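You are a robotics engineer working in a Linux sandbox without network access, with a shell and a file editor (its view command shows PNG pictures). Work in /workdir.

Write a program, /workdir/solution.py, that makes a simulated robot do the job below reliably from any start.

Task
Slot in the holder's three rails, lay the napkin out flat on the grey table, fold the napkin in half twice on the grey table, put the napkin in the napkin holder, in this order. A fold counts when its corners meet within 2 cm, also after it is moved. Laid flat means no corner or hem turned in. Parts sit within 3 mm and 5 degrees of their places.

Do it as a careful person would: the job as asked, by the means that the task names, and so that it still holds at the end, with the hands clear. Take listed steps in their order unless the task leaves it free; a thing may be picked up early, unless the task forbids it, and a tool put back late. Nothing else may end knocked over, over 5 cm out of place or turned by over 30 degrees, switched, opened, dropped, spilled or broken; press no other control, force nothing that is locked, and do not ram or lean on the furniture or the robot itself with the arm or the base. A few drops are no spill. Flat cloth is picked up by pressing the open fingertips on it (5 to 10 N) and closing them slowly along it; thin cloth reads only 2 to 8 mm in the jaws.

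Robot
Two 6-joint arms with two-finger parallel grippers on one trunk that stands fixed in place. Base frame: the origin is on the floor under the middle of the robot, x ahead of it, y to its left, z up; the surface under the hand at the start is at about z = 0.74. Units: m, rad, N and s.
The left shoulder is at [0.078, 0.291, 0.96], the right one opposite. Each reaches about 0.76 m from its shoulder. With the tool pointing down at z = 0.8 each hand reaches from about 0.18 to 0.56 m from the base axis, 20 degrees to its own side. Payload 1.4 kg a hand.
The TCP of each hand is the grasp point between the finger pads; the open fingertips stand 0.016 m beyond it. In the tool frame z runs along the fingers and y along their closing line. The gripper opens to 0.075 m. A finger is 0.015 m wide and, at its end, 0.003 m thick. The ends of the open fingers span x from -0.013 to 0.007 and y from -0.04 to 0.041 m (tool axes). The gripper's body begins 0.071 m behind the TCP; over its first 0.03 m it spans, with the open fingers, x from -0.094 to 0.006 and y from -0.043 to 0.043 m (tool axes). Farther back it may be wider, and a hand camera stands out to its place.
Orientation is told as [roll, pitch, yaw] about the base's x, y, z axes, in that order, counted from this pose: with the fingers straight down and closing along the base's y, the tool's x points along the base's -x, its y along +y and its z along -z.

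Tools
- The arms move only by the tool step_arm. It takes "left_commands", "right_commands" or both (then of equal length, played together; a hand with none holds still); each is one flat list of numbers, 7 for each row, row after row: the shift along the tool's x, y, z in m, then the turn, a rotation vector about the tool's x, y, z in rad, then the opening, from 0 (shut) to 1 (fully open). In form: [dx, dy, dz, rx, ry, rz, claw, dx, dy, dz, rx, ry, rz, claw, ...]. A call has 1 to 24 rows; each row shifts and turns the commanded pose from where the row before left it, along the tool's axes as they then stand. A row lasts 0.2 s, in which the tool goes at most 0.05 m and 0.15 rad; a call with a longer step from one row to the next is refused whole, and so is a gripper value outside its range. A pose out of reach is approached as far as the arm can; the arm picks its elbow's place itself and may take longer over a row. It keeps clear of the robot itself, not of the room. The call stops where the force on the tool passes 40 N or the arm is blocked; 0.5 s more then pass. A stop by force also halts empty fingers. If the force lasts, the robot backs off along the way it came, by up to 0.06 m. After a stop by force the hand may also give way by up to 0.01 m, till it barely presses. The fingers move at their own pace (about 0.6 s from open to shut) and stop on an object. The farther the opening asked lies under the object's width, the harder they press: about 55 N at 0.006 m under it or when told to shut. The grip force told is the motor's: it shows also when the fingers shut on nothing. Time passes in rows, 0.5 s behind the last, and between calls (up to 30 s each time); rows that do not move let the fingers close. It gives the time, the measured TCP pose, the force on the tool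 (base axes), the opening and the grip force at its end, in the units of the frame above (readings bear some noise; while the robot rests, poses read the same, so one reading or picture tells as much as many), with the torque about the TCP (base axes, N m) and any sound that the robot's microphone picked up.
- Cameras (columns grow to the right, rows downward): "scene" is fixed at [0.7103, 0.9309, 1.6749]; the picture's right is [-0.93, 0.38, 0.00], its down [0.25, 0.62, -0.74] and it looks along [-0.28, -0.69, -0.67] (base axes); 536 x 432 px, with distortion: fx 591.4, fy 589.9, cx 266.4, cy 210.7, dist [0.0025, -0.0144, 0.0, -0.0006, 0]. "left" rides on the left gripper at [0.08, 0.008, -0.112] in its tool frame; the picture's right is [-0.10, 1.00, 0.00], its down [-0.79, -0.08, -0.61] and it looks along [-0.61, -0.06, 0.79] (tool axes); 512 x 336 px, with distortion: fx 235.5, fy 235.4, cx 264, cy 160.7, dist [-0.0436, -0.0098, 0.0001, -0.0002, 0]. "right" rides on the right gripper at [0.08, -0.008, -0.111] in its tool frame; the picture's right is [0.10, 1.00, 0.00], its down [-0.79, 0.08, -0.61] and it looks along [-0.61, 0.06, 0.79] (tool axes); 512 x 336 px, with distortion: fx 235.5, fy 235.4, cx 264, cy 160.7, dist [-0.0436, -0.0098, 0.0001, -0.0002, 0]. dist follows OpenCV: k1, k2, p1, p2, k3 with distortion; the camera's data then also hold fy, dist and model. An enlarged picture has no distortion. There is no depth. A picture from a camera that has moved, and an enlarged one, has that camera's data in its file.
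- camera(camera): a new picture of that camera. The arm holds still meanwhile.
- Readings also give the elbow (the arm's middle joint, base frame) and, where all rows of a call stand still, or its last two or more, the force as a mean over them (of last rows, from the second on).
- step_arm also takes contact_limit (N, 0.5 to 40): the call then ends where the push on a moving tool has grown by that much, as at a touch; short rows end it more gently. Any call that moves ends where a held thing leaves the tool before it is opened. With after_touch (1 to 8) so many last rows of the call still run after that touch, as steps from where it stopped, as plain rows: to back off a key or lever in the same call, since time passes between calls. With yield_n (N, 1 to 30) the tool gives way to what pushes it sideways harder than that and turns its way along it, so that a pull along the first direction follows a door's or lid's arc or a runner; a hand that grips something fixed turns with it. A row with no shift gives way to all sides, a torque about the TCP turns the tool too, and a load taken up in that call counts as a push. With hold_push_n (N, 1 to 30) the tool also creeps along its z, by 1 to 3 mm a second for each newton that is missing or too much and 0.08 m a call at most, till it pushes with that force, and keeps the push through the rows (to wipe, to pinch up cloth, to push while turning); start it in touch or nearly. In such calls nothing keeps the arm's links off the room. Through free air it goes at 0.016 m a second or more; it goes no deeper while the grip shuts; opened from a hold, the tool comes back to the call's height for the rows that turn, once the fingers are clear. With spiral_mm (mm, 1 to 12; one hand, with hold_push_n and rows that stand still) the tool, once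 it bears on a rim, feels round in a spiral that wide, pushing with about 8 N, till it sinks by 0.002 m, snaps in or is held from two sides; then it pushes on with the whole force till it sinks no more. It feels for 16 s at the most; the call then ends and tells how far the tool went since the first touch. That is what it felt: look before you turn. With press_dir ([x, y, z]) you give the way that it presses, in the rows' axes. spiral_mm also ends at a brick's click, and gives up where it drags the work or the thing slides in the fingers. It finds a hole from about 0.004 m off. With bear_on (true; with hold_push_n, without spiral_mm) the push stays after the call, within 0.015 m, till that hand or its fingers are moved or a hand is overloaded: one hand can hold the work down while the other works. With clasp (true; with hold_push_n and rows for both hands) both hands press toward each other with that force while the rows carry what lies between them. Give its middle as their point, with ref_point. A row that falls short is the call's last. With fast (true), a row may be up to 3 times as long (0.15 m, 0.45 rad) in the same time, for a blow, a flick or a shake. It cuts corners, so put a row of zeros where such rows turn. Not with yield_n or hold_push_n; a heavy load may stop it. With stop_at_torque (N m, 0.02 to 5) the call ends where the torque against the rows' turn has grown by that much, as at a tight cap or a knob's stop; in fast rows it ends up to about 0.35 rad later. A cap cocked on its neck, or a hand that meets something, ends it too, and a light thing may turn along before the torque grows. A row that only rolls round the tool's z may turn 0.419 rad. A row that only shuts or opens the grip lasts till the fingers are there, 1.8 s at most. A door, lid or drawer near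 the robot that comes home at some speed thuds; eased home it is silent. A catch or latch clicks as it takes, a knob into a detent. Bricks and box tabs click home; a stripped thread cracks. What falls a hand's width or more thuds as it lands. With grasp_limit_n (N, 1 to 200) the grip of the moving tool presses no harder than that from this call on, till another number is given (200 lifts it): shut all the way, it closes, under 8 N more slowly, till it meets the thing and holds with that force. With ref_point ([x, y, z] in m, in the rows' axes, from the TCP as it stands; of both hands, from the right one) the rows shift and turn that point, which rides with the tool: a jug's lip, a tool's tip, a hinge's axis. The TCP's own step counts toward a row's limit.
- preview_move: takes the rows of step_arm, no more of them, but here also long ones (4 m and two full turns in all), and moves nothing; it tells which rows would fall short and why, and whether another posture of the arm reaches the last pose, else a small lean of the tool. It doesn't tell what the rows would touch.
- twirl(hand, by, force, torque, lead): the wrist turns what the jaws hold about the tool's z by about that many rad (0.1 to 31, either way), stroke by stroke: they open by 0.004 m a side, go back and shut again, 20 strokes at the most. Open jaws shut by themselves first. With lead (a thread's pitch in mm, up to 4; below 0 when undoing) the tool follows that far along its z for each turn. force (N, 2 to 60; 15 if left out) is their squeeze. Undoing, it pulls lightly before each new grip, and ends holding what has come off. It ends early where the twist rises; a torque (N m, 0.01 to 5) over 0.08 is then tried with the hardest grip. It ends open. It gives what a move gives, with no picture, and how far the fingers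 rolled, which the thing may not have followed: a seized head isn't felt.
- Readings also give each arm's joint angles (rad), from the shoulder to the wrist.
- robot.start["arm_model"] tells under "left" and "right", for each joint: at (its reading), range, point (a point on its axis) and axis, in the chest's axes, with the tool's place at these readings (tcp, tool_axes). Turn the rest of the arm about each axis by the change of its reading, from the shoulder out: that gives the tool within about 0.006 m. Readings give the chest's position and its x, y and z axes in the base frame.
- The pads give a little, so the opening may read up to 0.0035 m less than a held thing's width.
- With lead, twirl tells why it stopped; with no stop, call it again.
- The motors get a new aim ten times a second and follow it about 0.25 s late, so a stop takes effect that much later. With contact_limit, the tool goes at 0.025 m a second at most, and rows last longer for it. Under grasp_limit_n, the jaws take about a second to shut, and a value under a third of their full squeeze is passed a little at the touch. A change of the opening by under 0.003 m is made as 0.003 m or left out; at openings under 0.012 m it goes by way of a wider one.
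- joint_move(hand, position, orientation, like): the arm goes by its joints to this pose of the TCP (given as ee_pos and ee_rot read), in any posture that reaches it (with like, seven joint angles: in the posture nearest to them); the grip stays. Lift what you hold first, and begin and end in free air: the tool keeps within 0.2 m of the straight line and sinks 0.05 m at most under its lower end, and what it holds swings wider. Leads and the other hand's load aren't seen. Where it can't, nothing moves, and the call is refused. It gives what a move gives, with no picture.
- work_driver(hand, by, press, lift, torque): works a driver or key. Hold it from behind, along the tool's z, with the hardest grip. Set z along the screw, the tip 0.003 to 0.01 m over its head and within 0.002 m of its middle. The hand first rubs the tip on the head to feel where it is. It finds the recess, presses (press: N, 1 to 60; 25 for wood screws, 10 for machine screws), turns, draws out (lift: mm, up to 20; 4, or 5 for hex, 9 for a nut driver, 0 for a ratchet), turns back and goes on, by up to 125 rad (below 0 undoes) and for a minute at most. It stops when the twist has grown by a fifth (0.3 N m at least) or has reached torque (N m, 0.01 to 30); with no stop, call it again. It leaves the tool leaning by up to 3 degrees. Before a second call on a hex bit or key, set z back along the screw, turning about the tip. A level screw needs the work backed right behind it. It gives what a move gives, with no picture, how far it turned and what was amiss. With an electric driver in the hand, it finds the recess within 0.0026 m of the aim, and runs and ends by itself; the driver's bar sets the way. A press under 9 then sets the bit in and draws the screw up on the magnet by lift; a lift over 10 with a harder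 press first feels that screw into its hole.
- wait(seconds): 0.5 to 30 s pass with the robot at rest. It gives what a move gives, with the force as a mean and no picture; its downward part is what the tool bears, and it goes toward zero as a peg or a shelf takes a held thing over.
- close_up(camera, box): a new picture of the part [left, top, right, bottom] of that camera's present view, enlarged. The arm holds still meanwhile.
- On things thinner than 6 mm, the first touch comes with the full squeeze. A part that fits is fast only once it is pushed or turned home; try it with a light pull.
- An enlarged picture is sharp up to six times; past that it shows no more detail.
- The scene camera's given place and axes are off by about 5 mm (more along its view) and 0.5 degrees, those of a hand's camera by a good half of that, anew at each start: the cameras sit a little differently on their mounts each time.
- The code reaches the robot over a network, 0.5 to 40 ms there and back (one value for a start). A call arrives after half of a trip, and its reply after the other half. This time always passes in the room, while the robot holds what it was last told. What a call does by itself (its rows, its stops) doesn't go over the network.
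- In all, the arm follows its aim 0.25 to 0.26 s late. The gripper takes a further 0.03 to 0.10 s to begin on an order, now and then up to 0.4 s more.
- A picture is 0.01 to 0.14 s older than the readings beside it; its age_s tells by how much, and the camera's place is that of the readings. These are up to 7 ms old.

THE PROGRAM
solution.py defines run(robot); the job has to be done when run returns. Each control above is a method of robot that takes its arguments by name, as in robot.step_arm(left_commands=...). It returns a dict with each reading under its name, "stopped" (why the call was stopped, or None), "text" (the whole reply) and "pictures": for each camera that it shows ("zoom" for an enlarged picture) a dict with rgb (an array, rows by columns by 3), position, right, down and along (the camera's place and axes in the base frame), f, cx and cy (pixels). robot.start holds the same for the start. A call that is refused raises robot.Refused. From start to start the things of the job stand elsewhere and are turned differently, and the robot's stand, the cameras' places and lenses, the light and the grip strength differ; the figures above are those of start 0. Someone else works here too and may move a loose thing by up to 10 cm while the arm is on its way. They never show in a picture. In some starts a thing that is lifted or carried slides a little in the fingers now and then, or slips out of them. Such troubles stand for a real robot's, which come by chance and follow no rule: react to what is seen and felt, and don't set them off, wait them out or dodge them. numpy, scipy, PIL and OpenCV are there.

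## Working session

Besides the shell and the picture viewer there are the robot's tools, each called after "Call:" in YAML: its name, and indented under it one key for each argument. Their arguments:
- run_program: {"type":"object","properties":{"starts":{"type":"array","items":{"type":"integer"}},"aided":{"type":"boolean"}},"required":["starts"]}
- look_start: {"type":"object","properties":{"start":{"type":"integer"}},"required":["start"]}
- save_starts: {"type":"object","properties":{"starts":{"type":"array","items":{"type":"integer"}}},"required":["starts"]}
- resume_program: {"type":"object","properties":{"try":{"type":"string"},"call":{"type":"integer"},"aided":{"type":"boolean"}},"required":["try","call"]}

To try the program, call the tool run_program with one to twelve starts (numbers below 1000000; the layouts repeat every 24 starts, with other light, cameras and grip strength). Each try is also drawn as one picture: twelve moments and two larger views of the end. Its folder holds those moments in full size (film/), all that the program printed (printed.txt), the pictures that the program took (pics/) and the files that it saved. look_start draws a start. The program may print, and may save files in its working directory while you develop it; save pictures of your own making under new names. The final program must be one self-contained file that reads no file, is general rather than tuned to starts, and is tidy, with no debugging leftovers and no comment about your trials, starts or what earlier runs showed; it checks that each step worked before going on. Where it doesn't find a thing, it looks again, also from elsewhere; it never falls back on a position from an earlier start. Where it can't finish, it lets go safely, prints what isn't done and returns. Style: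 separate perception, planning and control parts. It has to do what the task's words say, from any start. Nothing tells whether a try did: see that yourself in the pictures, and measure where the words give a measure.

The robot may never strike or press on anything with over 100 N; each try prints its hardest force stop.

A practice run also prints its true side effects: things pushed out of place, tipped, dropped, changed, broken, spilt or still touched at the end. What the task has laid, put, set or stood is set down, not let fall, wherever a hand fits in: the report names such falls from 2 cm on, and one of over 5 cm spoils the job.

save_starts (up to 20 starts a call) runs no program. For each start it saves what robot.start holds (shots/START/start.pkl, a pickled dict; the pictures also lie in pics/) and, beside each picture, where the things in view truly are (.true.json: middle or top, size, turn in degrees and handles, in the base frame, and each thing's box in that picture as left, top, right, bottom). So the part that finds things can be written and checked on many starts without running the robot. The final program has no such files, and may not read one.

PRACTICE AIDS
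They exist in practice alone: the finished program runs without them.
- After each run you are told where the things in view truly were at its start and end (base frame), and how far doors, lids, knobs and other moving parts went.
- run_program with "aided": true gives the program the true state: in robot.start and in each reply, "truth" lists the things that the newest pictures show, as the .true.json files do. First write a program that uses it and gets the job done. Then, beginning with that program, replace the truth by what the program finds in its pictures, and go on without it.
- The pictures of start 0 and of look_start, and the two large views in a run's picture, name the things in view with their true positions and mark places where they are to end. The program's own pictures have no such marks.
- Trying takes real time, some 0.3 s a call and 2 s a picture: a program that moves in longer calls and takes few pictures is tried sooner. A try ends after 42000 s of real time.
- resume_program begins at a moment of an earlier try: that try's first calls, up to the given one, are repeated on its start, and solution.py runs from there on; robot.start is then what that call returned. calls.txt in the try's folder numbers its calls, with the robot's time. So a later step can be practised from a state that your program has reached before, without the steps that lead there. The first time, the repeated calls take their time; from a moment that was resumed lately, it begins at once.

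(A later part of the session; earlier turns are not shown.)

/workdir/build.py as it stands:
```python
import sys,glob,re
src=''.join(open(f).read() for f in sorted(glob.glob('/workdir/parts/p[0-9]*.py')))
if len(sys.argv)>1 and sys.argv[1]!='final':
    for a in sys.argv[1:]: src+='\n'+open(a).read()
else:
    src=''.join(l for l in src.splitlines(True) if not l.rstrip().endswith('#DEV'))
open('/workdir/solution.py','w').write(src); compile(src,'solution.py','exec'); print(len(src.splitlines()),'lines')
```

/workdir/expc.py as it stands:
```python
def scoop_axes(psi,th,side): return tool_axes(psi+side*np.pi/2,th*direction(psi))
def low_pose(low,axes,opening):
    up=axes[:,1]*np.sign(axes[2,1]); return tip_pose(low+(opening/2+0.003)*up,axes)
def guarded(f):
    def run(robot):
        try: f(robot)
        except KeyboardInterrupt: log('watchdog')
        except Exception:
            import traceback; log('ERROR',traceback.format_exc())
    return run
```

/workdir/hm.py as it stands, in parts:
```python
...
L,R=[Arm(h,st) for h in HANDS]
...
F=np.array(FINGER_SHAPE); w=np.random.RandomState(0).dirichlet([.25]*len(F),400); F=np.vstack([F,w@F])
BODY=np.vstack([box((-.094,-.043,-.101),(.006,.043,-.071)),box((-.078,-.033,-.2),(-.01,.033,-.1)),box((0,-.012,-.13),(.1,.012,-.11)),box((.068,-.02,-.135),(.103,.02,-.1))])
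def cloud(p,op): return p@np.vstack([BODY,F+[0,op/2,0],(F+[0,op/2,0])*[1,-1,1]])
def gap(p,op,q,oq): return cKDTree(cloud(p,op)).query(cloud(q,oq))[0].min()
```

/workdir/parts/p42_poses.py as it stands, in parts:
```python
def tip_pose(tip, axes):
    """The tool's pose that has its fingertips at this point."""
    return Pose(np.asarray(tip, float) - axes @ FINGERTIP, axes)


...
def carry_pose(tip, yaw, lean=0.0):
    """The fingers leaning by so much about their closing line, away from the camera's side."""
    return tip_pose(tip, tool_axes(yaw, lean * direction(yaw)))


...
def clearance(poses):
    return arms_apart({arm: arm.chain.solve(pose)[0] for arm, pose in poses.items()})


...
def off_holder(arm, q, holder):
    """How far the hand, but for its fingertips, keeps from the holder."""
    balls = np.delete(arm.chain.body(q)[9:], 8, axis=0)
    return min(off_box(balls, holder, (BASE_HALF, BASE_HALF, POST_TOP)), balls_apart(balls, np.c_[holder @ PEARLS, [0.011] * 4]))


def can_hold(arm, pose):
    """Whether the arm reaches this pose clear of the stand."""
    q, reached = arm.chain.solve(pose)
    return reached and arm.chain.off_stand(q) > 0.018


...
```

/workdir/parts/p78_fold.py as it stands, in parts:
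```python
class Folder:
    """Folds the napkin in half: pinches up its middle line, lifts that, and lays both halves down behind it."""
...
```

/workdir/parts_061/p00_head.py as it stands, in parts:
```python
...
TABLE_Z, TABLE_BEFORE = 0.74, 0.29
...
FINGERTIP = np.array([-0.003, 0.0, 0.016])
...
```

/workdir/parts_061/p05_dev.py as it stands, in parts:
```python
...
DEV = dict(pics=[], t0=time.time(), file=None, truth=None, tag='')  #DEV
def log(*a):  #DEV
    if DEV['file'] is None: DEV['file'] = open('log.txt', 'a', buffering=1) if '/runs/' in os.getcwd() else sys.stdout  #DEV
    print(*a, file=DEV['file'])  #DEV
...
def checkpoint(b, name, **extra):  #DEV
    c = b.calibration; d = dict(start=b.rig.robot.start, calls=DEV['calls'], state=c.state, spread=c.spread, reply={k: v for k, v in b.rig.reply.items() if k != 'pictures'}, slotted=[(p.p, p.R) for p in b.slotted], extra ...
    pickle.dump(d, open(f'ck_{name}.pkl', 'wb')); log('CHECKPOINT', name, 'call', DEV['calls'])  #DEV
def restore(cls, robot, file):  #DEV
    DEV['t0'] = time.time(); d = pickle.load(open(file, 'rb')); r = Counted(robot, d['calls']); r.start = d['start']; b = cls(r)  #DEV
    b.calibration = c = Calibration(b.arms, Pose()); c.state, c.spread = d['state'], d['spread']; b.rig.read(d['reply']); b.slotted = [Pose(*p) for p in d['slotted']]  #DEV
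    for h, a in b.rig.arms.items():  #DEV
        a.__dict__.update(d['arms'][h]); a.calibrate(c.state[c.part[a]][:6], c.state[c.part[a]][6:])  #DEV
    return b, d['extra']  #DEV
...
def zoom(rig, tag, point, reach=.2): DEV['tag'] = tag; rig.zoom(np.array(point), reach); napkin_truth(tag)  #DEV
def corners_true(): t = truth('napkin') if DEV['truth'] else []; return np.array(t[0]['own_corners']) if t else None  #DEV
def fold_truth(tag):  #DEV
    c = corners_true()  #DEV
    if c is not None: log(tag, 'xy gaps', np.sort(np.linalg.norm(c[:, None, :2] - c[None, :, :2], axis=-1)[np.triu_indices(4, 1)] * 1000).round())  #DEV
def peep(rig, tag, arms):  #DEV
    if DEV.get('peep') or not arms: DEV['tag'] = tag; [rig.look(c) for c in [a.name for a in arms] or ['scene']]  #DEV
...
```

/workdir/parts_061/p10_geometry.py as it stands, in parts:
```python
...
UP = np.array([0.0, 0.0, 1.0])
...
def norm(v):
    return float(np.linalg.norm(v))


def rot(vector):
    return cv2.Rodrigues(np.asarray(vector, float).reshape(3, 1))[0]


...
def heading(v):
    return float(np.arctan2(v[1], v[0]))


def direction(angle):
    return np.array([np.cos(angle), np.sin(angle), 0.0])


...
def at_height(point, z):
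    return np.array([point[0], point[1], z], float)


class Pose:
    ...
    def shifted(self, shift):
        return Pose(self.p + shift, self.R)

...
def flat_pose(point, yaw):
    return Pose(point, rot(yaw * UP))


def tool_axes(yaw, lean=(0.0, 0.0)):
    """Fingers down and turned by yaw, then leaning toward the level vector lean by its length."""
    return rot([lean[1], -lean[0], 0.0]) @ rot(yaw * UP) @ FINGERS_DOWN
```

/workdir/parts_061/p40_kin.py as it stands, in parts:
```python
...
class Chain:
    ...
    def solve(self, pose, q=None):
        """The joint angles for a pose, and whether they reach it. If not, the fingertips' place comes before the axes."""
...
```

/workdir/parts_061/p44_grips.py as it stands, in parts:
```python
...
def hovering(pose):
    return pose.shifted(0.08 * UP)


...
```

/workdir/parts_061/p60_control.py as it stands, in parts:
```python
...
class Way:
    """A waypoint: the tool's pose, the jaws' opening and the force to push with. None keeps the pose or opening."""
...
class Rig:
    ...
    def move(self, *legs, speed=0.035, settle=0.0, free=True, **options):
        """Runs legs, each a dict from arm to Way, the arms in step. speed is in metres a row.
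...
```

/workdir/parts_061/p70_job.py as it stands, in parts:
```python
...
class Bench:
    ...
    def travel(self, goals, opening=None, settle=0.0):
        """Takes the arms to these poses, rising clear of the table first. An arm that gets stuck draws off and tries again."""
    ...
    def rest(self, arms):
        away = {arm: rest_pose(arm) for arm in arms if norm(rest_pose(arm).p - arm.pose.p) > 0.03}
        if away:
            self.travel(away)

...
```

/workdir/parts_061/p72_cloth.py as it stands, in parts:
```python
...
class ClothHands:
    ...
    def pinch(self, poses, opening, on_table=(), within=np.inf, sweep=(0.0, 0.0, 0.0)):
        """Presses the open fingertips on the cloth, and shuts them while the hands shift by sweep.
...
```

```bash
cd /workdir && cat parts/p60* parts/p40*
```

```text
# =============================================================================
# Control: the arms
# =============================================================================

class Halt(Exception):
    """A step that cannot be finished."""


class Arm:
    """One arm's readings and commands.

    goal is where the tool is meant to be. The pose that the robot is told, aim, leads it by
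    what the joints' friction takes, and by what a wanted push on the work takes."""

    BEHIND = np.array([-10, -27, -13, -16, -15, -18]) * 1e-3
    AHEAD = np.array([10, 20, 15, 13, 15, 18]) * 1e-3
    PLAY = np.array([3.2, 1.1, 0.0, 1.6, 2.5, 3.7]) * 1e-3
    STIFFNESS = np.array([80.0, 80.0, 80.0, 10.0, 10.0, 10.0])

    def __init__(self, name, start):
        self.name, self.side = name, 1 if name == "left" else -1
        chest = Pose(start["chest position"], np.array(start["chest axes"]).T)
        self.told = self.chain = Chain(start["arm_model"][name], chest)
        tool = Pose(start[name + "_ee_pos"], Rotation.from_euler("xyz", start[name + "_ee_rot"]).as_matrix() @ FINGERS_DOWN)
        self.told_mount = self.mount = tool.inverse() @ View(start["pictures"][name]).pose
        self.opening, self.lead = JAW_TRAVEL, np.zeros(6)
        self.read(start)
        self.restart()

    def read(self, reply):
        self.motors = np.array(reply[self.name + "_joint angles"])[Chain.MOVING]
        self.width = reply[self.name + "_gripper_width"]
        self.squeeze = reply[self.name + "_gripper_force"]

    def read_camera(self, camera):
        """Takes the joint angles from the pose that is told with a picture."""
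        tool, slopes = self.told.jacobian(self.motors)
        error = tool.error_to(camera @ self.told_mount.inverse())
        self.motors = self.motors + np.linalg.lstsq(slopes, error, rcond=1e-3)[0]

    def calibrate(self, offsets, mount):
        self.chain = self.told.offset_by(offsets)
        self.mount = self.told_mount.turned(mount[3:]).shifted(mount[:3])
        self.goal = self.chain.forward(self.goal_q)

    @property
    def q(self):
        return self.motors - self.PLAY * np.clip(self.lead / self.AHEAD, -1, 1)

    @property
    def pose(self):
        return self.chain.forward(self.q)

    def restart(self):
        """Takes the command to lie where the arm is."""
        self.aim_q, self.lead, self.push = self.motors, np.zeros(6), np.zeros(3)
        self.stay()

    def stay(self):
        """Makes the place that the arm has got to its goal."""
        self.goal_q, self.goal = self.q, self.pose

    def advance(self, q, push):
        """Moves the goal on to these joint angles, and gives the aim that brings the arm there."""
        self.lead = np.clip(self.lead + 5 * (q - self.goal_q), self.BEHIND, self.AHEAD)
        (self.goal, slopes), self.goal_q, self.push = self.chain.jacobian(q), q, push
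        return q + self.lead + slopes[:3].T @ push / self.STIFFNESS

    def stand_free(self):
        """Takes in that the arm stands in free air: the robot's command lies no farther off than friction allows."""
        self.aim_q = self.q + np.clip(self.aim_q - self.q, 1.6 * self.BEHIND, 1.6 * self.AHEAD)

    def trim(self):
        """The aim that takes out what is left of the error in free air."""
        error = self.goal_q - self.q
        lag = np.clip(self.aim_q - self.q, 1.6 * self.BEHIND, 1.6 * self.AHEAD)
        lead = np.where(error > 0, np.maximum(lag, 0.8 * self.AHEAD), np.minimum(lag, 0.8 * self.BEHIND))
        self.lead = np.where(np.abs(error) > 0.0015, lead, lag - error)
        return self.goal_q + self.lead

    @property
    def tip(self):
        return self.pose @ FINGERTIP

    @property
    def miss(self):
        return self.goal @ FINGERTIP - self.tip


class Way:
    """A waypoint: the tool's pose, the jaws' opening and the force to push with. None keeps the pose or opening."""

    def __init__(self, pose=None, opening=None, push=(0.0, 0.0, 0.0), swing=False):
        self.pose, self.opening, self.push, self.swing = pose, opening, np.array(push, float), swing


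class Rig:
    """The robot's arms and cameras."""

    def __init__(self, robot):
        self.robot = robot
        self.arms = {name: Arm(name, robot.start) for name in HANDS}
        self.left, self.right = self.arms["left"], self.arms["right"]
        self.grey = {name: View(picture).grey for name, picture in robot.start["pictures"].items()}
        self.scene = View(robot.start["pictures"]["scene"])
        self.reply = robot.start

    def other(self, arm):
        return self.left if arm is self.right else self.right

    def read(self, reply):
        self.reply = reply
        for arm in self.arms.values():
            arm.read(reply)

    def look(self, camera, box=None):
        if box is None:
            reply = self.robot.camera(camera=camera)
        else:
            reply = self.robot.close_up(camera=camera, box=[int(v) for v in box])
        picture = reply["pictures"][camera if box is None else "zoom"]
        view = View(picture, self.grey[camera])
        if camera in self.arms:
            arm = self.arms[camera]
            arm.read_camera(view.pose)
            view.pose = arm.pose @ arm.mount
            view.mark_fingers(arm.pose, arm.width)
        for arm in self.arms.values():
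            if arm.name != camera:
                view.mark_balls(arm.chain.body(arm.q))
        record(self, camera, picture, reply, view)  #DEV
        return view

    def zoom(self, point, reach):
        """An enlarged picture from the scene camera of the level square that reaches so far round the point."""
        pixels = self.scene.project(point + reach * np.array([[x, y, 0.0] for x in (-1, 1) for y in (-1, 1)]))
        low = np.clip(pixels.min(axis=0), 0, self.scene.size - 41)
        return self.look("scene", np.r_[low, np.clip(pixels.max(axis=0), low + 40, self.scene.size - 1)])

    def move(self, *legs, speed=0.035, settle=0.0, free=True, **options):
        """Runs legs, each a dict from arm to Way, the arms in step. speed is in metres a row.

        With settle, it corrects the end till it is that near. A move in free air that falls short
        is tried once more. Tells whether it ran to its end."""
        tracks = {arm: [] for arm in self.arms.values() if any(arm in leg for leg in legs)}
        for number, leg in enumerate(legs):
            count = max(self.rows_for(arm, way, speed) for arm, way in leg.items())
            parts = np.arange(1, count + 1) / count
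            if number == len(legs) - 1 and count > 1:
                parts = np.r_[parts[:-1], 1 - 0.3 / count, 1.0]
            for arm, track in tracks.items():
                track += self.track(arm, leg.get(arm, Way(push=arm.push)), parts)
        ends = {arm: Way(arm.goal, arm.opening) for arm in tracks}
        done = self.play(tracks, **options)
        if free and not done and not self.reply["stopped"]:
            done = self.move(ends, speed=speed, free=False)
        if done and settle:
            self.settle(list(tracks), settle)
        return done

    def go(self, arm, pose=None, opening=None, push=(0.0, 0.0, 0.0), swing=False, **options):
        return self.move({arm: Way(pose, opening, push, swing)}, **options)

    def settle(self, arms, within, tries=3):
        for _ in range(tries):
            off = [arm for arm in arms if norm(arm.miss) > within or arm.goal.gap(arm.pose)[1] > 8 * within]
            if not off:
                return
            self.play({arm: [(arm.trim(), arm.opening)] for arm in off})

    @staticmethod
    def rows_for(arm, way, speed):
        q = arm.goal_q if way.pose is None else arm.chain.solve(way.pose, None if way.swing else arm.goal_q)[0]
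        shift, turn = arm.goal.gap(arm.chain.forward(q))
        turn = max(turn, np.abs(q - arm.goal_q).max() * (1.0 if way.swing else 0.5))
        jaws = 0.0 if way.opening is None else abs(way.opening - arm.opening)
        return int(np.ceil(max(shift / speed, turn / min(0.13, 6 * speed), norm(way.push - arm.push) / 4,
                               jaws / speed if speed < 0.01 else 0.0, 0.5)))

    @staticmethod
    def track(arm, way, parts):
        """The aims and openings of one leg: straight, or by the joints if it is a swing."""
        begin, begin_q, push, opening = arm.goal, arm.goal_q, arm.push, arm.opening
        end = begin if way.pose is None else way.pose
        end_q = arm.chain.solve(end)[0] if way.swing else None
        arm.opening = opening if way.opening is None else float(np.clip(way.opening, 0, JAW_TRAVEL))
        rows = []
        for part in parts:
            if way.swing:
                q = begin_q + part * (end_q - begin_q)
            else:
                q = arm.chain.solve(begin.toward(end, part), arm.goal_q)[0]
                if part == 1 and norm(arm.chain.forward(q) @ FINGERTIP - end @ FINGERTIP) > .004: log('UNREACHED', arm.name, end.p, arm.chain.forward(q).gap(end))  #DEV
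            rows.append((arm.advance(q, push + part * (way.push - push)), opening + part * (arm.opening - opening)))
        return rows

    def play(self, tracks, **options):
        """Sends tracks of (aim, opening) as rows that keep to the robot's limits."""
        rows = {arm: [] for arm in tracks}
        last = {arm: arm.aim_q for arm in tracks}
        for aims in zip(*tracks.values()):
            gaps = [arm.told.forward(last[arm]).gap(arm.told.forward(q)) for arm, (q, _) in zip(tracks, aims)]
            count = int(np.ceil(max(max(shift / 0.047, turn / 0.143, 0.5) for shift, turn in gaps)))
            for arm, (q, opening) in zip(tracks, aims):
                for before, after in zip(np.linspace(last[arm], q, count + 1), np.linspace(last[arm], q, count + 1)[1:]):
                    step = arm.told.forward(before).inverse() @ arm.told.forward(after)
                    rows[arm].append((after, [*step.p, *rotvec(step.R), opening / JAW_TRAVEL]))
                last[arm] = q
        for first in range(0, len(next(iter(rows.values()))), 24):
            chunks = {arm: rows[arm][first:first + 24] for arm in rows}
            self.read(self.robot.step_arm(**{arm.name + "_commands": [float(v) for _, row in chunk for v in row]
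                                             for arm, chunk in chunks.items()}, **options))
            for arm, chunk in chunks.items():
                arm.aim_q = chunk[-1][0]
            trace(self, chunks)  #DEV
            if self.reply["stopped"]:
                for arm in chunks:
                    arm.restart()
                return False
            short = [arm for arm in chunks if arm.name + " hand out of reach" in self.reply["text"]]
            if short:
                for arm in chunks:
                    self.resync(arm)
                return False
        return True

    def resync(self, arm):
        """Sets the robot's command to where the arm is, after rows that fell short."""
        arm.restart()
        try:
            self.read(self.robot.joint_move(hand=arm.name, position=self.reply[arm.name + "_ee_pos"],
                                            orientation=self.reply[arm.name + "_ee_rot"],
                                            like=self.reply[arm.name + "_joint angles"]))
            log('  RESYNC', arm.name, ((arm.aim_q - arm.motors) * 1000).round(), self.reply['time_s'], self.reply['text'][:200] if self.reply['stopped'] else '')  #DEV
        except self.robot.Refused:
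            log('  RESYNC refused')  #DEV
            arm.stay()


# =============================================================================
# Planning: what the arms can reach
# =============================================================================

def balls_apart(one, two):
    """The gap between two sets of balls, each with rows of x, y, z and radius."""
    return float((np.linalg.norm(one[:, None, :3] - two[None, :, :3], axis=-1) - one[:, None, 3] - two[None, :, 3]).min())


def off_box(balls, frame, half):
    """How far balls keep from a box, given by the pose of its middle and its half sizes."""
    return float((np.linalg.norm(np.maximum(np.abs(frame.inverse() @ balls[:, :3]) - half, 0), axis=1) - balls[:, 3]).min())


class Chain:
    """One arm's kinematics, from the robot's arm model. Works on the six joints that move."""

    MOVING = [0, 1, 3, 4, 5, 6]
    MARGIN = np.array([0.05, 0.06, 0.05, 0.05, 0.05, 0.08])
    LEAST_BEND = 0.25
    HAND = np.array([[-0.044, 0, -0.125, 0.036], [0.085, 0, -0.122, 0.018], [0.03, 0, -0.122, 0.018],
                     [-0.003, 0, -0.005, 0.022], [-0.012, 0, -0.045, 0.032]]
                    + [[x, y, -0.085, 0.024] for x in (-0.074, -0.016) for y in (-0.026, 0.026)])

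    def __init__(self, model, chest):
        self.zero = np.array(model["at"])[self.MOVING]
        self.points = chest @ np.array(model["point"])[self.MOVING]
        self.axes = np.array([unit(a) for a in np.array(model["axis"])[self.MOVING]]) @ chest.R.T
        self.tool = chest @ Pose(model["tcp"], Rotation.from_matrix(np.array(model["tool_axes"]).T).as_matrix())
        self.low, self.high = (np.array(model["range"])[self.MOVING].T + [self.MARGIN, -self.MARGIN])
        upper, fore = unit(self.points[2] - self.points[1]), unit(self.points[3] - self.points[2])
        self.low[2] = self.zero[2] - np.arccos(upper @ fore) + self.LEAST_BEND
        self.base = self.points[0]

    def frames(self, q):
        """The tool's pose, and each joint's axis and a point on it."""
        R, p, axes, points = np.eye(3), np.zeros(3), [], []
        for axis, point, angle in zip(self.axes, self.points, q - self.zero):
            axes.append(R @ axis)
            points.append(R @ point + p)
            R = R @ rot(axis * angle)
            p = points[-1] - R @ point
        return Pose(p, R) @ self.tool, np.array(axes), np.array(points)

    def forward(self, q):
        return self.frames(q)[0]

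    def jacobian(self, q, point=(0.0, 0.0, 0.0)):
        """The tool's pose, and how the joints shift this point of it and turn it."""
        tool, axes, points = self.frames(q)
        return tool, np.vstack([np.cross(axes, tool @ point - points).T, axes.T])

    def body(self, q):
        """Balls that cover the arm, from the shoulder to the fingers and the camera: rows of x, y, z and radius."""
        tool, axes, joints = self.frames(q)
        links = np.vstack([np.linspace(joints[1], joints[2], 6), np.linspace(joints[2], joints[3], 7)[1:],
                           joints[4] + 0.015 * axes[4], joints[5]])
        return np.vstack([np.c_[links, np.full(len(links), 0.038)], np.c_[tool @ self.HAND[:, :3], self.HAND[:, 3]]])

    def off_stand(self, q):
        """How far the hand keeps from the robot's stand, its shelf and its mast, and from its own upper arm."""
        balls = self.body(q)
        return min(off_box(balls[9:], Pose([0.0, 0.0, STAND_Z]), (STAND_FRONT, 1.0, STAND_HALF)),
                   off_box(balls[9:], Pose(), (0.035, 0.035, 2.0)), balls_apart(balls[:5], balls[14:]) - 0.008)

    def offset_by(self, offsets):
        """This chain for joints that truly stand so much beyond their readings."""
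        other = copy.copy(self)
        other.zero = self.zero - offsets
        return other

    def solve(self, pose, q=None):
        """The joint angles for a pose, and whether they reach it. If not, the fingertips' place comes before the axes."""
        watch()  #DEV
        tip = pose @ FINGERTIP
        if q is None:
            side, out = self.axes[0, 2], heading(pose @ [-0.044, 0, -0.166] - self.base)
            roll = wrap(heading(pose.R[:, 1]) - np.pi / 2 - out)
            q = np.array([side * out, 0.5, 1.6, 0.8, np.pi / 2, -side * roll])
        q = np.clip(q, self.low, self.high)
        aim = pose.R
        for count in range(34):
            tool, slopes = self.jacobian(q, FINGERTIP)
            aim = tool.R if count == 28 else aim
            error = np.r_[tip - tool @ FINGERTIP, rotvec(aim @ tool.R.T)]
            if norm(error) < 1e-4:
                break
            weights = np.r_[[1.0] * 3, [0.1 if count < 4 else 0.03] * 3]
            slopes, pull, free = slopes * weights[:, None], error * weights, np.ones(6, bool)
            for _ in range(3):
                step = np.linalg.solve((slopes * free).T @ (slopes * free) + 5e-5 * np.eye(6), (slopes * free).T @ pull)
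                stuck = (q <= self.low) & (step < 0) | (q >= self.high) & (step > 0)
                if not stuck.any():
                    break
                free &= ~stuck
            room = np.where(step > 0, self.high - q, q - self.low) + 1e-4
            step *= min(1.0, (np.minimum(room + (room < 2e-4), 0.4) / np.maximum(np.abs(step), 1e-9)).min())
            q = np.clip(q + step * (0.5 if 10 < count < 28 else 1.0), self.low, self.high)
        return q, norm(error[:3]) < 1e-3 and norm(rotvec(pose.R @ tool.R.T)) < 4e-3

    def nearest(self, pose):
        """The reachable pose that is nearest to this one."""
        return self.forward(self.solve(pose)[0])

    def reaches(self, pose):
        return self.solve(pose)[1]
```

View /workdir/start0/pics/000_scene.png

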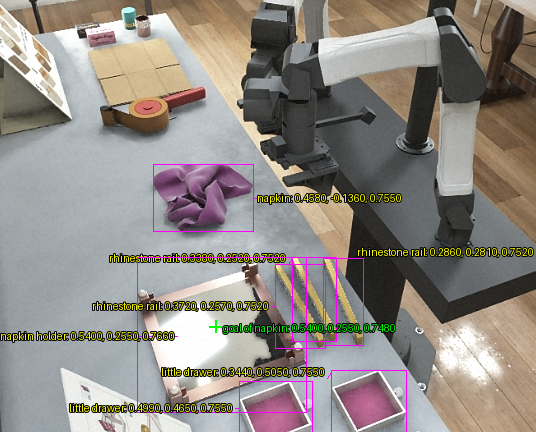

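```bash
cd /workdir && cat hm.py t44.py tl.sh; cat sv.py | head -40; grep -v '^    ' runs/070*/log.txt | cut -c1-220 | head -60
```

```text
from lib import *
from scipy.spatial import cKDTree
exec(open('expc.py').read())
st=pickle.load(open(glob.glob('shots/*/start.pkl')[0],'rb'))
L,R=[Arm(h,st) for h in HANDS]
def box(lo,hi,n=.008): return np.stack(np.meshgrid(*[np.linspace(a,b,max(2,int((b-a)/n)+1)) for a,b in zip(lo,hi)]),-1).reshape(-1,3)
F=np.array(FINGER_SHAPE); w=np.random.RandomState(0).dirichlet([.25]*len(F),400); F=np.vstack([F,w@F])
BODY=np.vstack([box((-.094,-.043,-.101),(.006,.043,-.071)),box((-.078,-.033,-.2),(-.01,.033,-.1)),box((0,-.012,-.13),(.1,.012,-.11)),box((.068,-.02,-.135),(.103,.02,-.1))])
def cloud(p,op): return p@np.vstack([BODY,F+[0,op/2,0],(F+[0,op/2,0])*[1,-1,1]])
def gap(p,op,q,oq): return cKDTree(cloud(p,op)).query(cloud(q,oq))[0].min()
from hm import *
from scipy.optimize import differential_evolution as DE
al=-.6; u=direction(al); v=direction(al+np.pi/2); A=np.array([.3793,.0177,.74]); M=np.c_[u,v,UP]
pin=A-.133*v+.027*u; H=flat_pose([.54,.205,.74],0)
def prof(h,a=.024):
    w=a*np.arccosh(1+h/a); s=np.linspace(0,w,40); P=np.c_[s,a*(np.cosh((w-s)/a)-1)]
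    rest=.133-np.sqrt(h*h+2*h*a); P=np.vstack([P,np.c_[w+np.linspace(0,max(rest,.001),10),np.zeros(10)]]); return P
FF=F[::3]; BB=BODY[::5]
def ev(x,side,de,show=False):
    rel,th,ro,dv,h,t=x; op=.075
    s=direction(al+np.pi/2-de); p=carry_pose(pin,heading(s)+np.pi/2,0); Rp=tip_pose(pin+h*UP,rot(t*u)@p.R)
    ax=scoop_axes(al-rel,th,side); ax=rot(-ro*ax[:,2])@ax; sg=np.sign(scoop_axes(al-rel,th,side)[2,1])
    Lp=tip_pose(pin+(.035-.027)*u+dv*v+.006*UP+(op/2+.002)*sg*ax[:,1],ax)
    P=prof(h); out=[]
    for pts,sign in (((FF+[0,op/2,0])*[1,-sg,1],-1),(np.vstack([(FF+[0,op/2,0])*[1,sg,1],BB]),1)):
        q=(Lp@pts-pin)@M; q[:,0]+=.027
        d=np.linalg.norm(q[:,None,1:]-P[None],axis=-1).min(1); below=(q[:,1]<0)&(q[:,2]<h)|(q[:,2]<np.interp(q[:,1],P[:,0],P[:,1]))
        d=np.where(below,-d,d)*sign
        out.append(np.where(q[:,0]>0,d,np.hypot(np.maximum(d,0),q[:,0])).min())
    cl=Lp@np.vstack([BB,FF+[0,op/2,0],(FF+[0,op/2,0])*[1,-1,1]]); T=cKDTree(Rp@np.vstack([BB,FF,FF*[1,-1,1]]))
    g=min(T.query(cl-k*u)[0].min() for k in (0,.03,.06)); z=(Lp@BB)[:,2].min()-.74
    if show: print(side,de,np.round(x,3),'cloth',np.round(out,4),'gap %.3f z %.3f'%(g,z),can_hold(L,Lp),can_hold(L,Lp.shifted(-.06*u)),can_hold(R,Rp),off_holder(L,L.chain.solve(Lp)[0],H))
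    return -min(min(out),g-.015,z-.005)+.004*ro
for side in (-1,1):
  for de in (.4,.1):
    for hmax in (.06,.105):
      r=DE(ev,[(0,1.1),(.6,1.15),(0,1.57),(-.03,.04),(.03,hmax),(.5,1.3)],args=(side,de),maxiter=25,popsize=8,seed=0,polish=False); ev(r.x,side,de,True)
cut -c1-260 runs/$1/log.txt | grep -v '  pic' | sed 's/real=[0-9]* //; s/lag=\[[^]]*\]//; s/rot=\[[^]]*\]//; s/F=\[[^]]*\]//; s/  */ /g'
# python sv.py run cam tagprefix cols scale [crop l,t,r,b] [slice]
from lib import *
import re
ims=[]; os.system('rm -f view/a.png')
for run in sum([sorted(glob.glob('runs/'+g)) for g in sys.argv[1].split(',')],[]):
  for cam in sys.argv[2].split(','):
    L=[m for m in re.findall(r'  pic (\d+) (\w+) (\S+)',open(run+'/log.txt').read()) if m[1]==cam and any(m[2].startswith(t) for t in sys.argv[3].split(','))]
    for n,c,t in eval('L[%s]'%(sys.argv[7] if len(sys.argv)>7 else ':')):
        d=pickle.load(open(f'{run}/rec/{int(n):03d}.pkl','rb')); im=cv2.imdecode(d['pic']['rgb'],1); sc=float(sys.argv[5])
        if c=='scene': im=cv2.resize(im,(512,412))[38:374]
        if len(sys.argv)>6 and sys.argv[6]!='-': l,t0,r,bm=eval(sys.argv[6]); im=im[t0:bm,l:r]
        im=cv2.resize(im,None,fx=sc,fy=sc,interpolation=cv2.INTER_AREA if sc<1 else cv2.INTER_CUBIC); text(im,f"{run.split('start')[-1]}:{n} {t}"); ims.append(im)
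grid(ims,'view/a.png',int(sys.argv[4])); print(len(ims))
  cal chi 0.0 err [0. 0. 0.]
  cal chi 0.0 err [0. 0. 0.]
  slips {'right': np.float64(-1.0)}
  pressed right [0.5 0.2 0.1] tilt 0.1
  widths {'right': 0.0017} 0.052
touch [ 1.6573 -3.4673  3.0604]
  pic 0 left ready
  pic 1 right ready
  pic 2 scene ready
NAPKIN ready open 0.48 top 0.831 [[344, 17, 741], [629, -158, 741], [640, -169, 742], [360, 15, 741]] sides [ 16. 334.  16. 335.]
w 0.0709 0.0017 [[-29, -21, 1], [305, -4, 1], [321, -7, 2], [-14, -13, 1]]
  pic 3 left in
  pic 4 right in
  pic 5 scene in
NAPKIN in open 0.45 top 0.831 [[363, -14, 759], [629, -158, 741], [640, -169, 742], [359, -8, 743]] sides [ 18. 303.  16. 324.]
w 0.0709 0.0017 [[4, -35, 19], [305, -4, 1], [321, -7, 2], [-2, -33, 3]]
  pic 6 left aside
  pic 7 right aside
  pic 8 scene aside
NAPKIN aside open 0.46 top 0.786 [[408, -5, 757], [629, -159, 741], [640, -169, 742], [409, 0, 741]] sides [ 17. 270.  15. 286.]
w 0.0709 0.0017 [[37, -3, 17], [306, -5, 1], [321, -7, 2], [35, 2, 1]]
  pic 9 left shut
  pic 10 right shut
  pic 11 scene shut
NAPKIN shut open 0.48 top 0.786 [[376, 13, 757], [629, -159, 741], [640, -169, 742], [388, 13, 744]] sides [ 18. 306.  15. 311.]
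w 0.0 0.0017 [[0, -6, 17], [306, -5, 1], [321, -7, 2], [10, 1, 4]]
CHECKPOINT scooped call 302
tips [ 0.0305 -0.0469] [ 0.0245 -0.1411]
  pic 12 left top
  pic 13 right top
  pic 14 scene top
NAPKIN top open 0.38 top 0.899 [[264, 15, 773], [546, -148, 741], [556, -158, 742], [274, 5, 770]] sides [ 14. 327.  14. 327.]
w 0.0 0.002 [[-94, -67, 33], [231, -43, 1], [245, -45, 2], [-80, -70, 30]]
F 0.2380945952885243 -0.04093567678315449
  pic 15 left mid
  pic 16 right mid
  pic 17 scene mid
NAPKIN mid open 0.31 top 0.832 [[460, -94, 741], [543, -145, 741], [553, -154, 742], [439, -115, 742]] sides [ 30.  97.  13. 120.]
w 0.0 0.002 [[130, -47, 1], [227, -42, 1], [240, -44, 2], [124, -76, 2]]
  pic 18 left land
  pic 19 right land
  pic 20 scene land
NAPKIN land open 0.28 top 0.78 [[457, -92, 741], [544, -145, 741], [554, -154, 742], [438, -112, 743]] sides [ 28. 102.  13. 123.]
w 0.0 0.002 [[126, -47, 1], [228, -41, 1], [241, -43, 2], [122, -74, 3]]
  pic 21 left open
  pic 22 right open
  pic 23 scene open
NAPKIN open open 0.29 top 0.775 [[457, -92, 741], [543, -145, 741], [553, -154, 742], [438, -112, 743]] sides [ 28. 101.  13. 122.]
w 0.0201 0.0198 [[126, -47, 1], [227, -42, 1], [240, -44, 2], [122, -74, 3]]
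  pic 24 left done
  pic 25 right done
  pic 26 scene done
NAPKIN done open 0.29 top 0.771 [[457, -92, 741], [544, -145, 741], [554, -153, 742], [438, -112, 743]] sides [ 28. 102.  13. 123.]
w 0.0201 0.0198 [[126, -47, 1], [228, -41, 1], [241, -42, 2], [122, -74, 3]]
  pic 27 scene end
NAPKIN end open 0.29 top 0.771 [[457, -92, 741], [544, -145, 741], [554, -153, 742], [438, -112, 743]] sides [ 28. 102.  13. 123.]
FOLD2 xy gaps [ 13.  28. 102. 111. 115. 123.]
CHECKPOINT quarter call 328
```

```bash
cd /workdir && python sv.py '068*,069*,070*' scene,left ready,in,lift 4 0.8 && sh tl.sh 069_start114 | grep '^w' 
```

```text
12
w 0.0706 0.0017 [[-25, -19, 1], [308, -4, 1], [322, -6, 2], [-11, -9, 1]]
w 0.0709 0.0017 [[-24, -24, 1], [308, -4, 1], [322, -6, 2], [-11, -9, 1]]
w 0.0709 0.0017 [[24, -17, 1], [312, -4, 1], [327, -7, 2], [11, -6, 24]]
w 0.0023 0.0017 [[35, -18, 2], [313, -5, 1], [327, -7, 2], [10, -1, 34]]
w 0.0023 0.002 [[-16, -21, 112], [217, -15, 1], [230, -18, 2], [-17, 2, 159]]
w 0.0023 0.0017 [[125, -42, 56], [216, -14, 1], [230, -18, 2], [129, -14, 101]]
w 0.0023 0.0017 [[166, -45, 4], [216, -14, 1], [230, -18, 1], [165, -14, 40]]
w 0.0201 0.0198 [[160, -42, 6], [217, -13, 1], [230, -17, 2], [171, -36, 50]]
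w 0.0201 0.0198 [[180, -32, 27], [217, -13, 1], [230, -17, 3], [236, -15, 5]]
```

View /workdir/view/a.png

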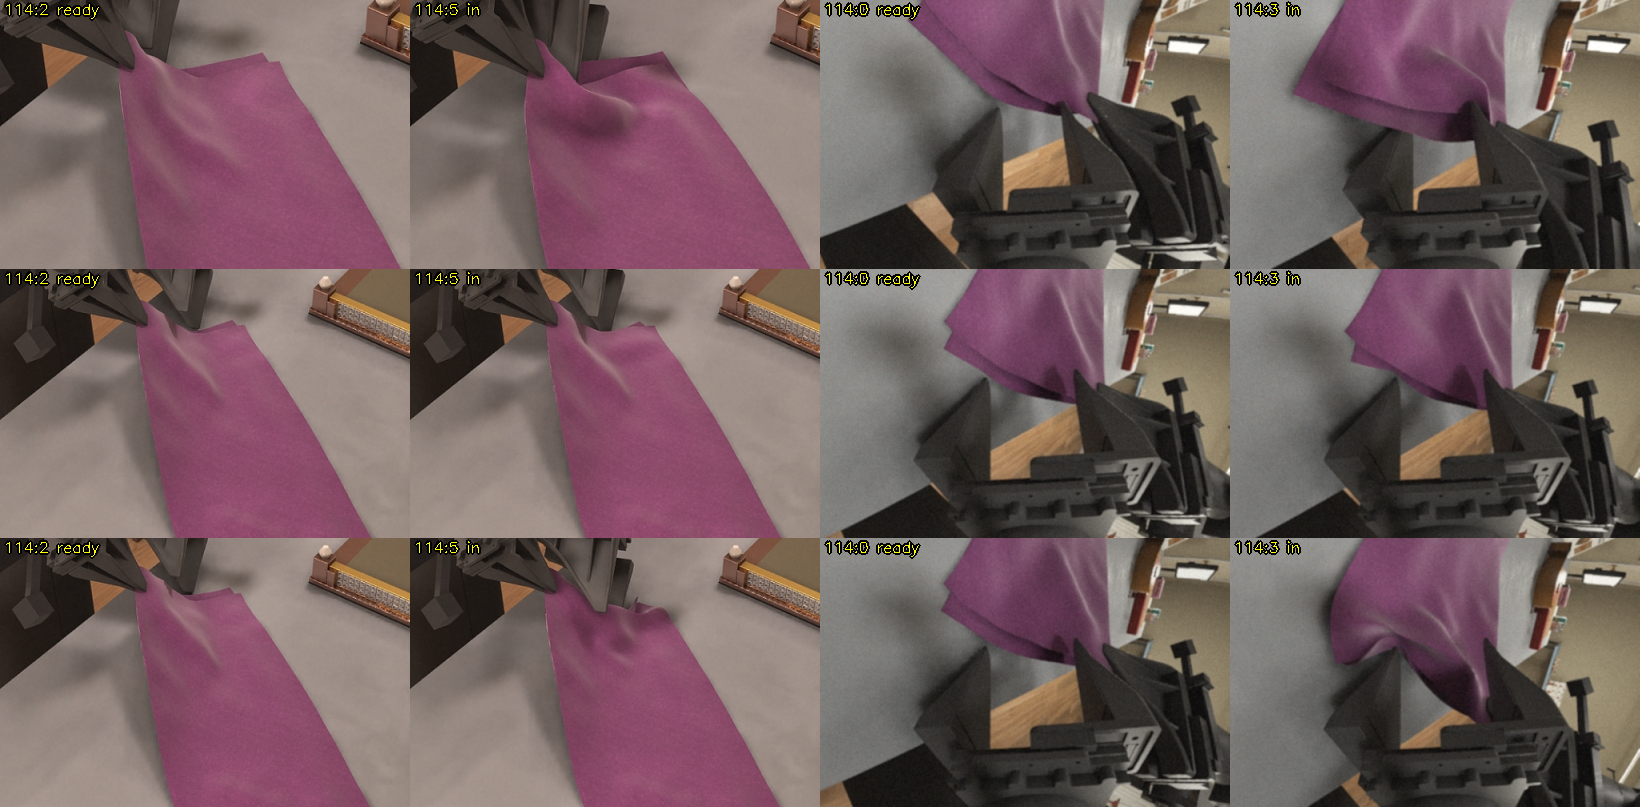

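```bash
cd /workdir && cat > t45.py <<'E'
from hm import *
al=-.6; u=direction(al); v=direction(al+np.pi/2); A=np.array([.3793,.0177,.74]); M=np.c_[u,v,UP]
pin=A-.133*v+.027*u; H=flat_pose([.54,.205,.74],0)
s=direction(al+np.pi/2-.4); p=carry_pose(pin,heading(s)+np.pi/2,0); op=.075
def Lpose(low,rel,th,ro):
    a0=scoop_axes(al-rel,th,-1); ax=rot(-ro*a0[:,2])@a0; sg=np.sign(a0[2,1])
    return tip_pose(low+(op/2+.002)*sg*ax[:,1],ax)
for h,al_,t in ((.085,.03,.6),(.085,.03,.8),(.1,.04,.6),(.1,.04,.8),(.1,.04,1.0)):
  Rp=tip_pose(pin+h*UP+al_*v+.01*u,rot(t*u)@p.R); print('R',h,al_,t,can_hold(R,Rp))
  for rel in (.3,.5,.7):
    for th in (.8,.95,1.1):
      row=[]
      for ro in (.5,.8,1.1):
        lo=pin+(al_-.008)*v+.012*UP
        P=[Lpose(lo+k*u,rel,th,ro) for k in (-.05,.015)]
        up=(P[1]@(FINGERTIP+[0,np.sign(scoop_axes(al-rel,th,-1)[2,1])*op/2,0])-Rp@FINGERTIP)@M*1000
        row.append('%d%d g%2.0f b%3.0f z%3.0f up%s'%(can_hold(L,P[0]),can_hold(L,P[1]),min(gap(q,op,Rp,0) for q in P)*1000,min(clearance({L:q,R:Rp}) for q in P)*1000,(cloud(P[1],op)[:len(BODY),2].min()-.74)*1000,up.round().astype(int)))
      if t==.8: print('  ',rel,th,' | '.join(row))
E
python t45.py
```

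```text
R 0.085 0.03 0.6 True
R 0.085 0.03 0.8 True
   0.3 0.8 11 g 1 b-36 z 67 up[ 61  13 -25] | 11 g 1 b-28 z 48 up[ 57  34 -35] | 11 g 1 b-30 z 31 up[ 49  50 -48]
   0.3 0.95 11 g 1 b-25 z 52 up[ 53  16 -18] | 11 g 2 b-11 z 29 up[ 51  36 -29] | 11 g 3 b-14 z 10 up[ 45  52 -45]
   0.3 1.1 11 g 4 b -9 z 35 up[ 45  18 -13] | 11 g 8 b  0 z  9 up[ 45  38 -25] | 11 g14 b  3 z-12 up[ 40  53 -42]
   0.5 0.8 11 g 1 b-33 z 67 up[ 64   2 -25] | 11 g 1 b-21 z 48 up[ 64  23 -35] | 11 g 2 b-24 z 31 up[ 59  41 -48]
   0.5 0.95 11 g 3 b-19 z 52 up[ 57   6 -18] | 11 g 3 b -7 z 29 up[ 59  26 -29] | 11 g 7 b -7 z 10 up[ 56  42 -45]
   0.5 1.1 11 g11 b -6 z 35 up[ 50  10 -13] | 11 g17 b  3 z  9 up[ 53  29 -25] | 11 g22 b 10 z-12 up[ 52  45 -42]
   0.7 0.8 11 g 1 b-29 z 67 up[ 65 -10 -25] | 11 g 2 b-14 z 48 up[ 69  10 -35] | 11 g 2 b-18 z 31 up[ 68  29 -48]
   0.7 0.95 11 g 3 b-14 z 52 up[ 59  -5 -18] | 11 g10 b -4 z 29 up[ 64  14 -29] | 11 g14 b -1 z 10 up[ 65  31 -45]
   0.7 1.1 11 g14 b -5 z 35 up[ 52   0 -13] | 11 g24 b  4 z  9 up[ 59  19 -25] | 11 g31 b 15 z-12 up[ 61  34 -42]
R 0.1 0.04 0.6 True
R 0.1 0.04 0.8 True
   0.3 0.8 11 g 0 b-48 z 67 up[ 61  13 -40] | 11 g 1 b-22 z 48 up[ 57  34 -50] | 11 g 0 b-27 z 31 up[ 49  50 -63]
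   0.3 0.95 11 g 2 b-29 z 52 up[ 53  16 -33] | 11 g 2 b-15 z 29 up[ 51  36 -44] | 11 g 2 b-10 z 10 up[ 45  52 -60]
   0.3 1.1 11 g 2 b-10 z 35 up[ 45  18 -28] | 11 g14 b -1 z  9 up[ 45  38 -40] | 11 g18 b  7 z-12 up[ 40  53 -57]
   0.5 0.8 11 g 1 b-42 z 67 up[ 64   2 -40] | 11 g 1 b-21 z 48 up[ 64  23 -50] | 11 g 2 b-21 z 31 up[ 59  41 -63]
   0.5 0.95 11 g 1 b-22 z 52 up[ 57   6 -33] | 11 g 4 b-11 z 29 up[ 59  26 -44] | 11 g 7 b -4 z 10 up[ 56  42 -60]
   0.5 1.1 11 g 6 b -3 z 35 up[ 50  10 -28] | 11 g19 b  4 z  9 up[ 53  29 -40] | 11 g22 b 13 z-12 up[ 52  45 -57]
   0.7 0.8 11 g 1 b-36 z 67 up[ 65 -10 -40] | 11 g 1 b-20 z 48 up[ 69  10 -50] | 11 g 1 b-16 z 31 up[ 68  29 -63]
   0.7 0.95 11 g 1 b-16 z 52 up[ 59  -5 -33] | 11 g 8 b -7 z 29 up[ 64  14 -44] | 11 g11 b -0 z 10 up[ 65  31 -60]
   0.7 1.1 11 g11 b  4 z 35 up[ 52   0 -28] | 11 g24 b 10 z  9 up[ 59  19 -40] | 11 g25 b 15 z-12 up[ 61  34 -57]
R 0.1 0.04 1.0 True
```

```bash
cd /workdir && cat > t46.py <<'E'
from hm import *
from scipy.optimize import differential_evolution as DE
al=-.6; u=direction(al); v=direction(al+np.pi/2); A=np.array([.3793,.0177,.74]); M=np.c_[u,v,UP]
pin=A-.133*v+.027*u; H=flat_pose([.54,.205,.74],0)
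s=direction(al+np.pi/2-.4); p=carry_pose(pin,heading(s)+np.pi/2,0); op=.075
def Lpose(low,rel,th,ro):
    a0=scoop_axes(al-rel,th,-1); ax=rot(-ro*a0[:,2])@a0; sg=np.sign(a0[2,1])
    return tip_pose(low+(op/2+.002)*sg*ax[:,1],ax),sg
Rp=tip_pose(pin+.075*UP+.005*v,rot(.8*u)@p.R)
for k in (-.035,0,.027):
    q=Lpose(A-.078*v+k*u+.004*UP,.55,.95,0)[0]; print('070',gap(q,op,Rp,0),cKDTree(q@BODY).query(Rp@BODY)[0].min(),clearance({L:q,R:Rp}))
def prof(h,a):
    w=a*np.arccosh(1+h/a); s=np.linspace(0,w,40); P=np.c_[s,a*(np.cosh((w-s)/a)-1)]
    return np.vstack([P,np.c_[w+np.linspace(0,.03,5),np.zeros(5)]])
FF=F[::3]; BB=BODY[::5]
def ev(x,show=False):
    rel,th,ro,dv,lz,h,t,t2,yw=x; along=max(0,h-.06)
    T=pin+along*v; Rp=tip_pose(T+h*UP,rot(yw*UP)@rot(t2*v)@rot(t*u)@p.R)
    Lp,sg=Lpose(T+.005*u+dv*v+lz*UP,rel,th,ro); out=[]
    for pts,sign,a in (((FF+[0,op/2,0])*[1,-sg,1],-1,.015),(np.vstack([(FF+[0,op/2,0])*[1,sg,1],BB]),1,.026)):
        P=prof(h,a); q=(Lp@pts-T)@M; q[:,0]+=.035
        d=np.linalg.norm(q[:,None,1:]-P[None],axis=-1).min(1); below=(q[:,1]<0)&(q[:,2]<h)|(q[:,2]<np.interp(q[:,1],P[:,0],P[:,1]))
        d=np.where(below,-d,d)*sign
        out.append(np.where(q[:,0]>0,d,np.hypot(np.maximum(d,0),q[:,0])).min())
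    cl=Lp@np.vstack([BB,FF+[0,op/2,0],(FF+[0,op/2,0])*[1,-1,1]]); K=cKDTree(Rp@np.vstack([BB,FF,FF*[1,-1,1]]))
    g=min(K.query(cl-k*u)[0].min() for k in (0,.035,.07)); z=(Lp@BB)[:,2].min()-.74; zr=(Rp@BB)[:,2].min()-.74
    ok=[can_hold(L,Lp),can_hold(L,Lp.shifted(-.07*u)),can_hold(R,Rp)]
    if show: print(np.round(x,3),'cloth',np.round(out,4),'gap %.3f z %.3f %.3f'%(g,z,zr),ok,'ball %.3f'%clearance({L:Lp,R:Rp}),off_holder(L,L.chain.solve(Lp)[0],H))
    return -min(min(out),g-.015,z-.002,zr)+.002*ro+.02*(3-sum(ok))+.003*(abs(t2)+abs(yw))
for hmax in (.06,.08,.1):
    r=DE(ev,[(0,1.1),(.6,1.15),(0,1.57),(-.03,.04),(.008,.03),(.03,hmax),(.5,1.3),(-.4,.4),(-.5,.5)],maxiter=30,popsize=7,seed=0,polish=False); ev(r.x,True)
E
time python t46.py
```

```text
070 0.029986921488195508 0.056742962803570766 0.04976791585211964
070 0.02134188447838696 0.04345326675081511 0.03364805527532291
070 0.0235218307582944 0.04086866804826223 0.024498885833700766
[ 0.572  1.105  0.866 -0.025  0.017  0.057  0.913  0.291  0.012] cloth [0.0059 0.0167] gap 0.023 z 0.009 0.054 [True, True, True] ball -0.015 0.06580205014272181
[ 0.223  1.001  0.883 -0.018  0.014  0.073  1.174  0.318  0.247] cloth [0.0149 0.0191] gap 0.029 z 0.018 0.035 [True, True, True] ball -0.010 0.10337935642826333
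[ 0.079  1.072  0.894 -0.013  0.029  0.099  1.208  0.336  0.313] cloth [0.0193 0.0185] gap 0.035 z 0.022 0.055 [True, True, True] ball 0.001 0.10845007410383285
real	0m47.237s
user	0m47.372s
sys	0m0.052s
```

```bash
cd /workdir && cat > exp.py <<'E'
@guarded
def run(robot):
    b,extra=restore(Bench,robot,'/workdir/runs/064_start114/ck_half.pkl'); DEV['limit']=600
    f=Folder(b); h=f.hands; rig=b.rig; L,R=rig.left,rig.right
    al=-.6; u=direction(al); v=direction(al+np.pi/2)
    def shot(tag,arms=(L,R)): DEV['peep']=True; peep(rig,tag,arms); DEV['peep']=False; zoom(rig,tag,AL-.08*v+.08*u+.03*UP,.15); log('w',tag,L.width,R.width,[((c-AL)@np.c_[u,v,UP]*1000).round().astype(int).tolist() for c in [*corners_true(),L.tip,R.tip]])
    AL,AR=np.array([.3793,.0177,.74]),np.array([.3723,.0213,.74]); C=AR-.165*v
    de=.4; s=direction(al+np.pi/2-de); op=.052; pin=C+.027*u+.032*v
    p=carry_pose(pin-op/2*s,heading(s)+np.pi/2,0)
    b.travel({R:hovering(p)},op); h.pinch({R:p},op,within=.003,sweep=op/2*s)
    def Rp(height,along=0,k=1): return tip_pose(pin+height*UP+along*v,rot(.28*k*UP)@rot(.33*k*v)@rot((.8+.4*k)*u)@p.R)
    op=.075
    def Lp(low,rel,th,ro,op=op):
        a0=scoop_axes(al-rel,th,-1); ax=rot(-ro*a0[:,2])@a0
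        return tip_pose(low+(op/2+.002)*np.sign(a0[2,1])*ax[:,1],ax)
    T=pin+AL-AR+.03*v; E=T-.015*v+.022*UP
    rig.move({R:Way(Rp(.05,.005,0))},{R:Way(Rp(.09,.03))},speed=.015,settle=.003)
    b.travel({L:Lp(E-.07*u+.05*v+.05*UP,.15,1.04,.89)},op)
    rig.move({L:Way(Lp(E-.07*u,.15,1.04,.89))},speed=.025,settle=.003)
    shot('ready')
    rig.move({L:Way(Lp(E+.005*u,.15,1.04,.89))},speed=.012,free=False,settle=.003); shot('in')
    checkpoint(b,'in')
    rig.move({L:Way(Lp(E+.005*u+.025*v-.006*UP,.25,1.04,.6)),R:Way(Rp(.07,.0))},speed=.012,free=False); shot('half')
    G=AL-.045*v+.032*u+.008*UP
    rig.move({L:Way(Lp(G,.5,1.04,0)),R:Way(Rp(.04,-.006,.3))},speed=.012,free=False); shot('aside')
    rig.move({L:Way(Lp(G+.003*UP,.5,1.04,0,0),0.0)},{L:Way()},speed=.009,free=False); shot('shut')
    checkpoint(b,'scooped')
    T={L:at_height(L.tip,TABLE_Z),R:pin}
    def leg(x,z,t,y=0): return {a:Way(tip_pose(T[a]+(x-(T[a]-A0)@u)*u+y*v+z*UP,rot(-t*v)@tool_axes(al-a.side*np.pi/2,-a.side*ln*v))) for a,ln,A0 in ((L,.6,AL),(R,.75,AR))}
    rig.move(leg(.02,.07,.7),leg(0,.135,.3),speed=.012,free=False); shot('top')
    checkpoint(b,'top')
    c=corners_true(); B=(c[1]+c[2])/2-AL; F=B@u; y=B@v+.003; log('F',F,y); d=.036
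    rig.move(leg(F-.14,.122,0,y),leg(F-d-.045,.07,-.3,y),speed=.012,free=False); shot('mid')
    rig.move(leg(F-d,.018,-.5,y),speed=.012,free=False,settle=.002); shot('land')
    rig.move({a:Way(opening=.02) for a in (L,R)},leg(F-d+.002,.019,-.5,y),speed=.012,free=False); shot('open')
    rig.move({a:Way(a.goal.shifted(.04*u+.025*a.side*v+.005*UP)) for a in (L,R)},speed=.012,free=False)
    rig.move({a:Way(a.goal.shifted(.03*a.side*v+.06*UP)) for a in (L,R)},speed=.03,free=False); shot('done')
    b.rest([L,R]); zoom(rig,'end',AL-.08*v+.1*u,.12); fold_truth('FOLD2'); checkpoint(b,'quarter')
E
python build.py expc.py exp.py
```

```text
2512 lines
```

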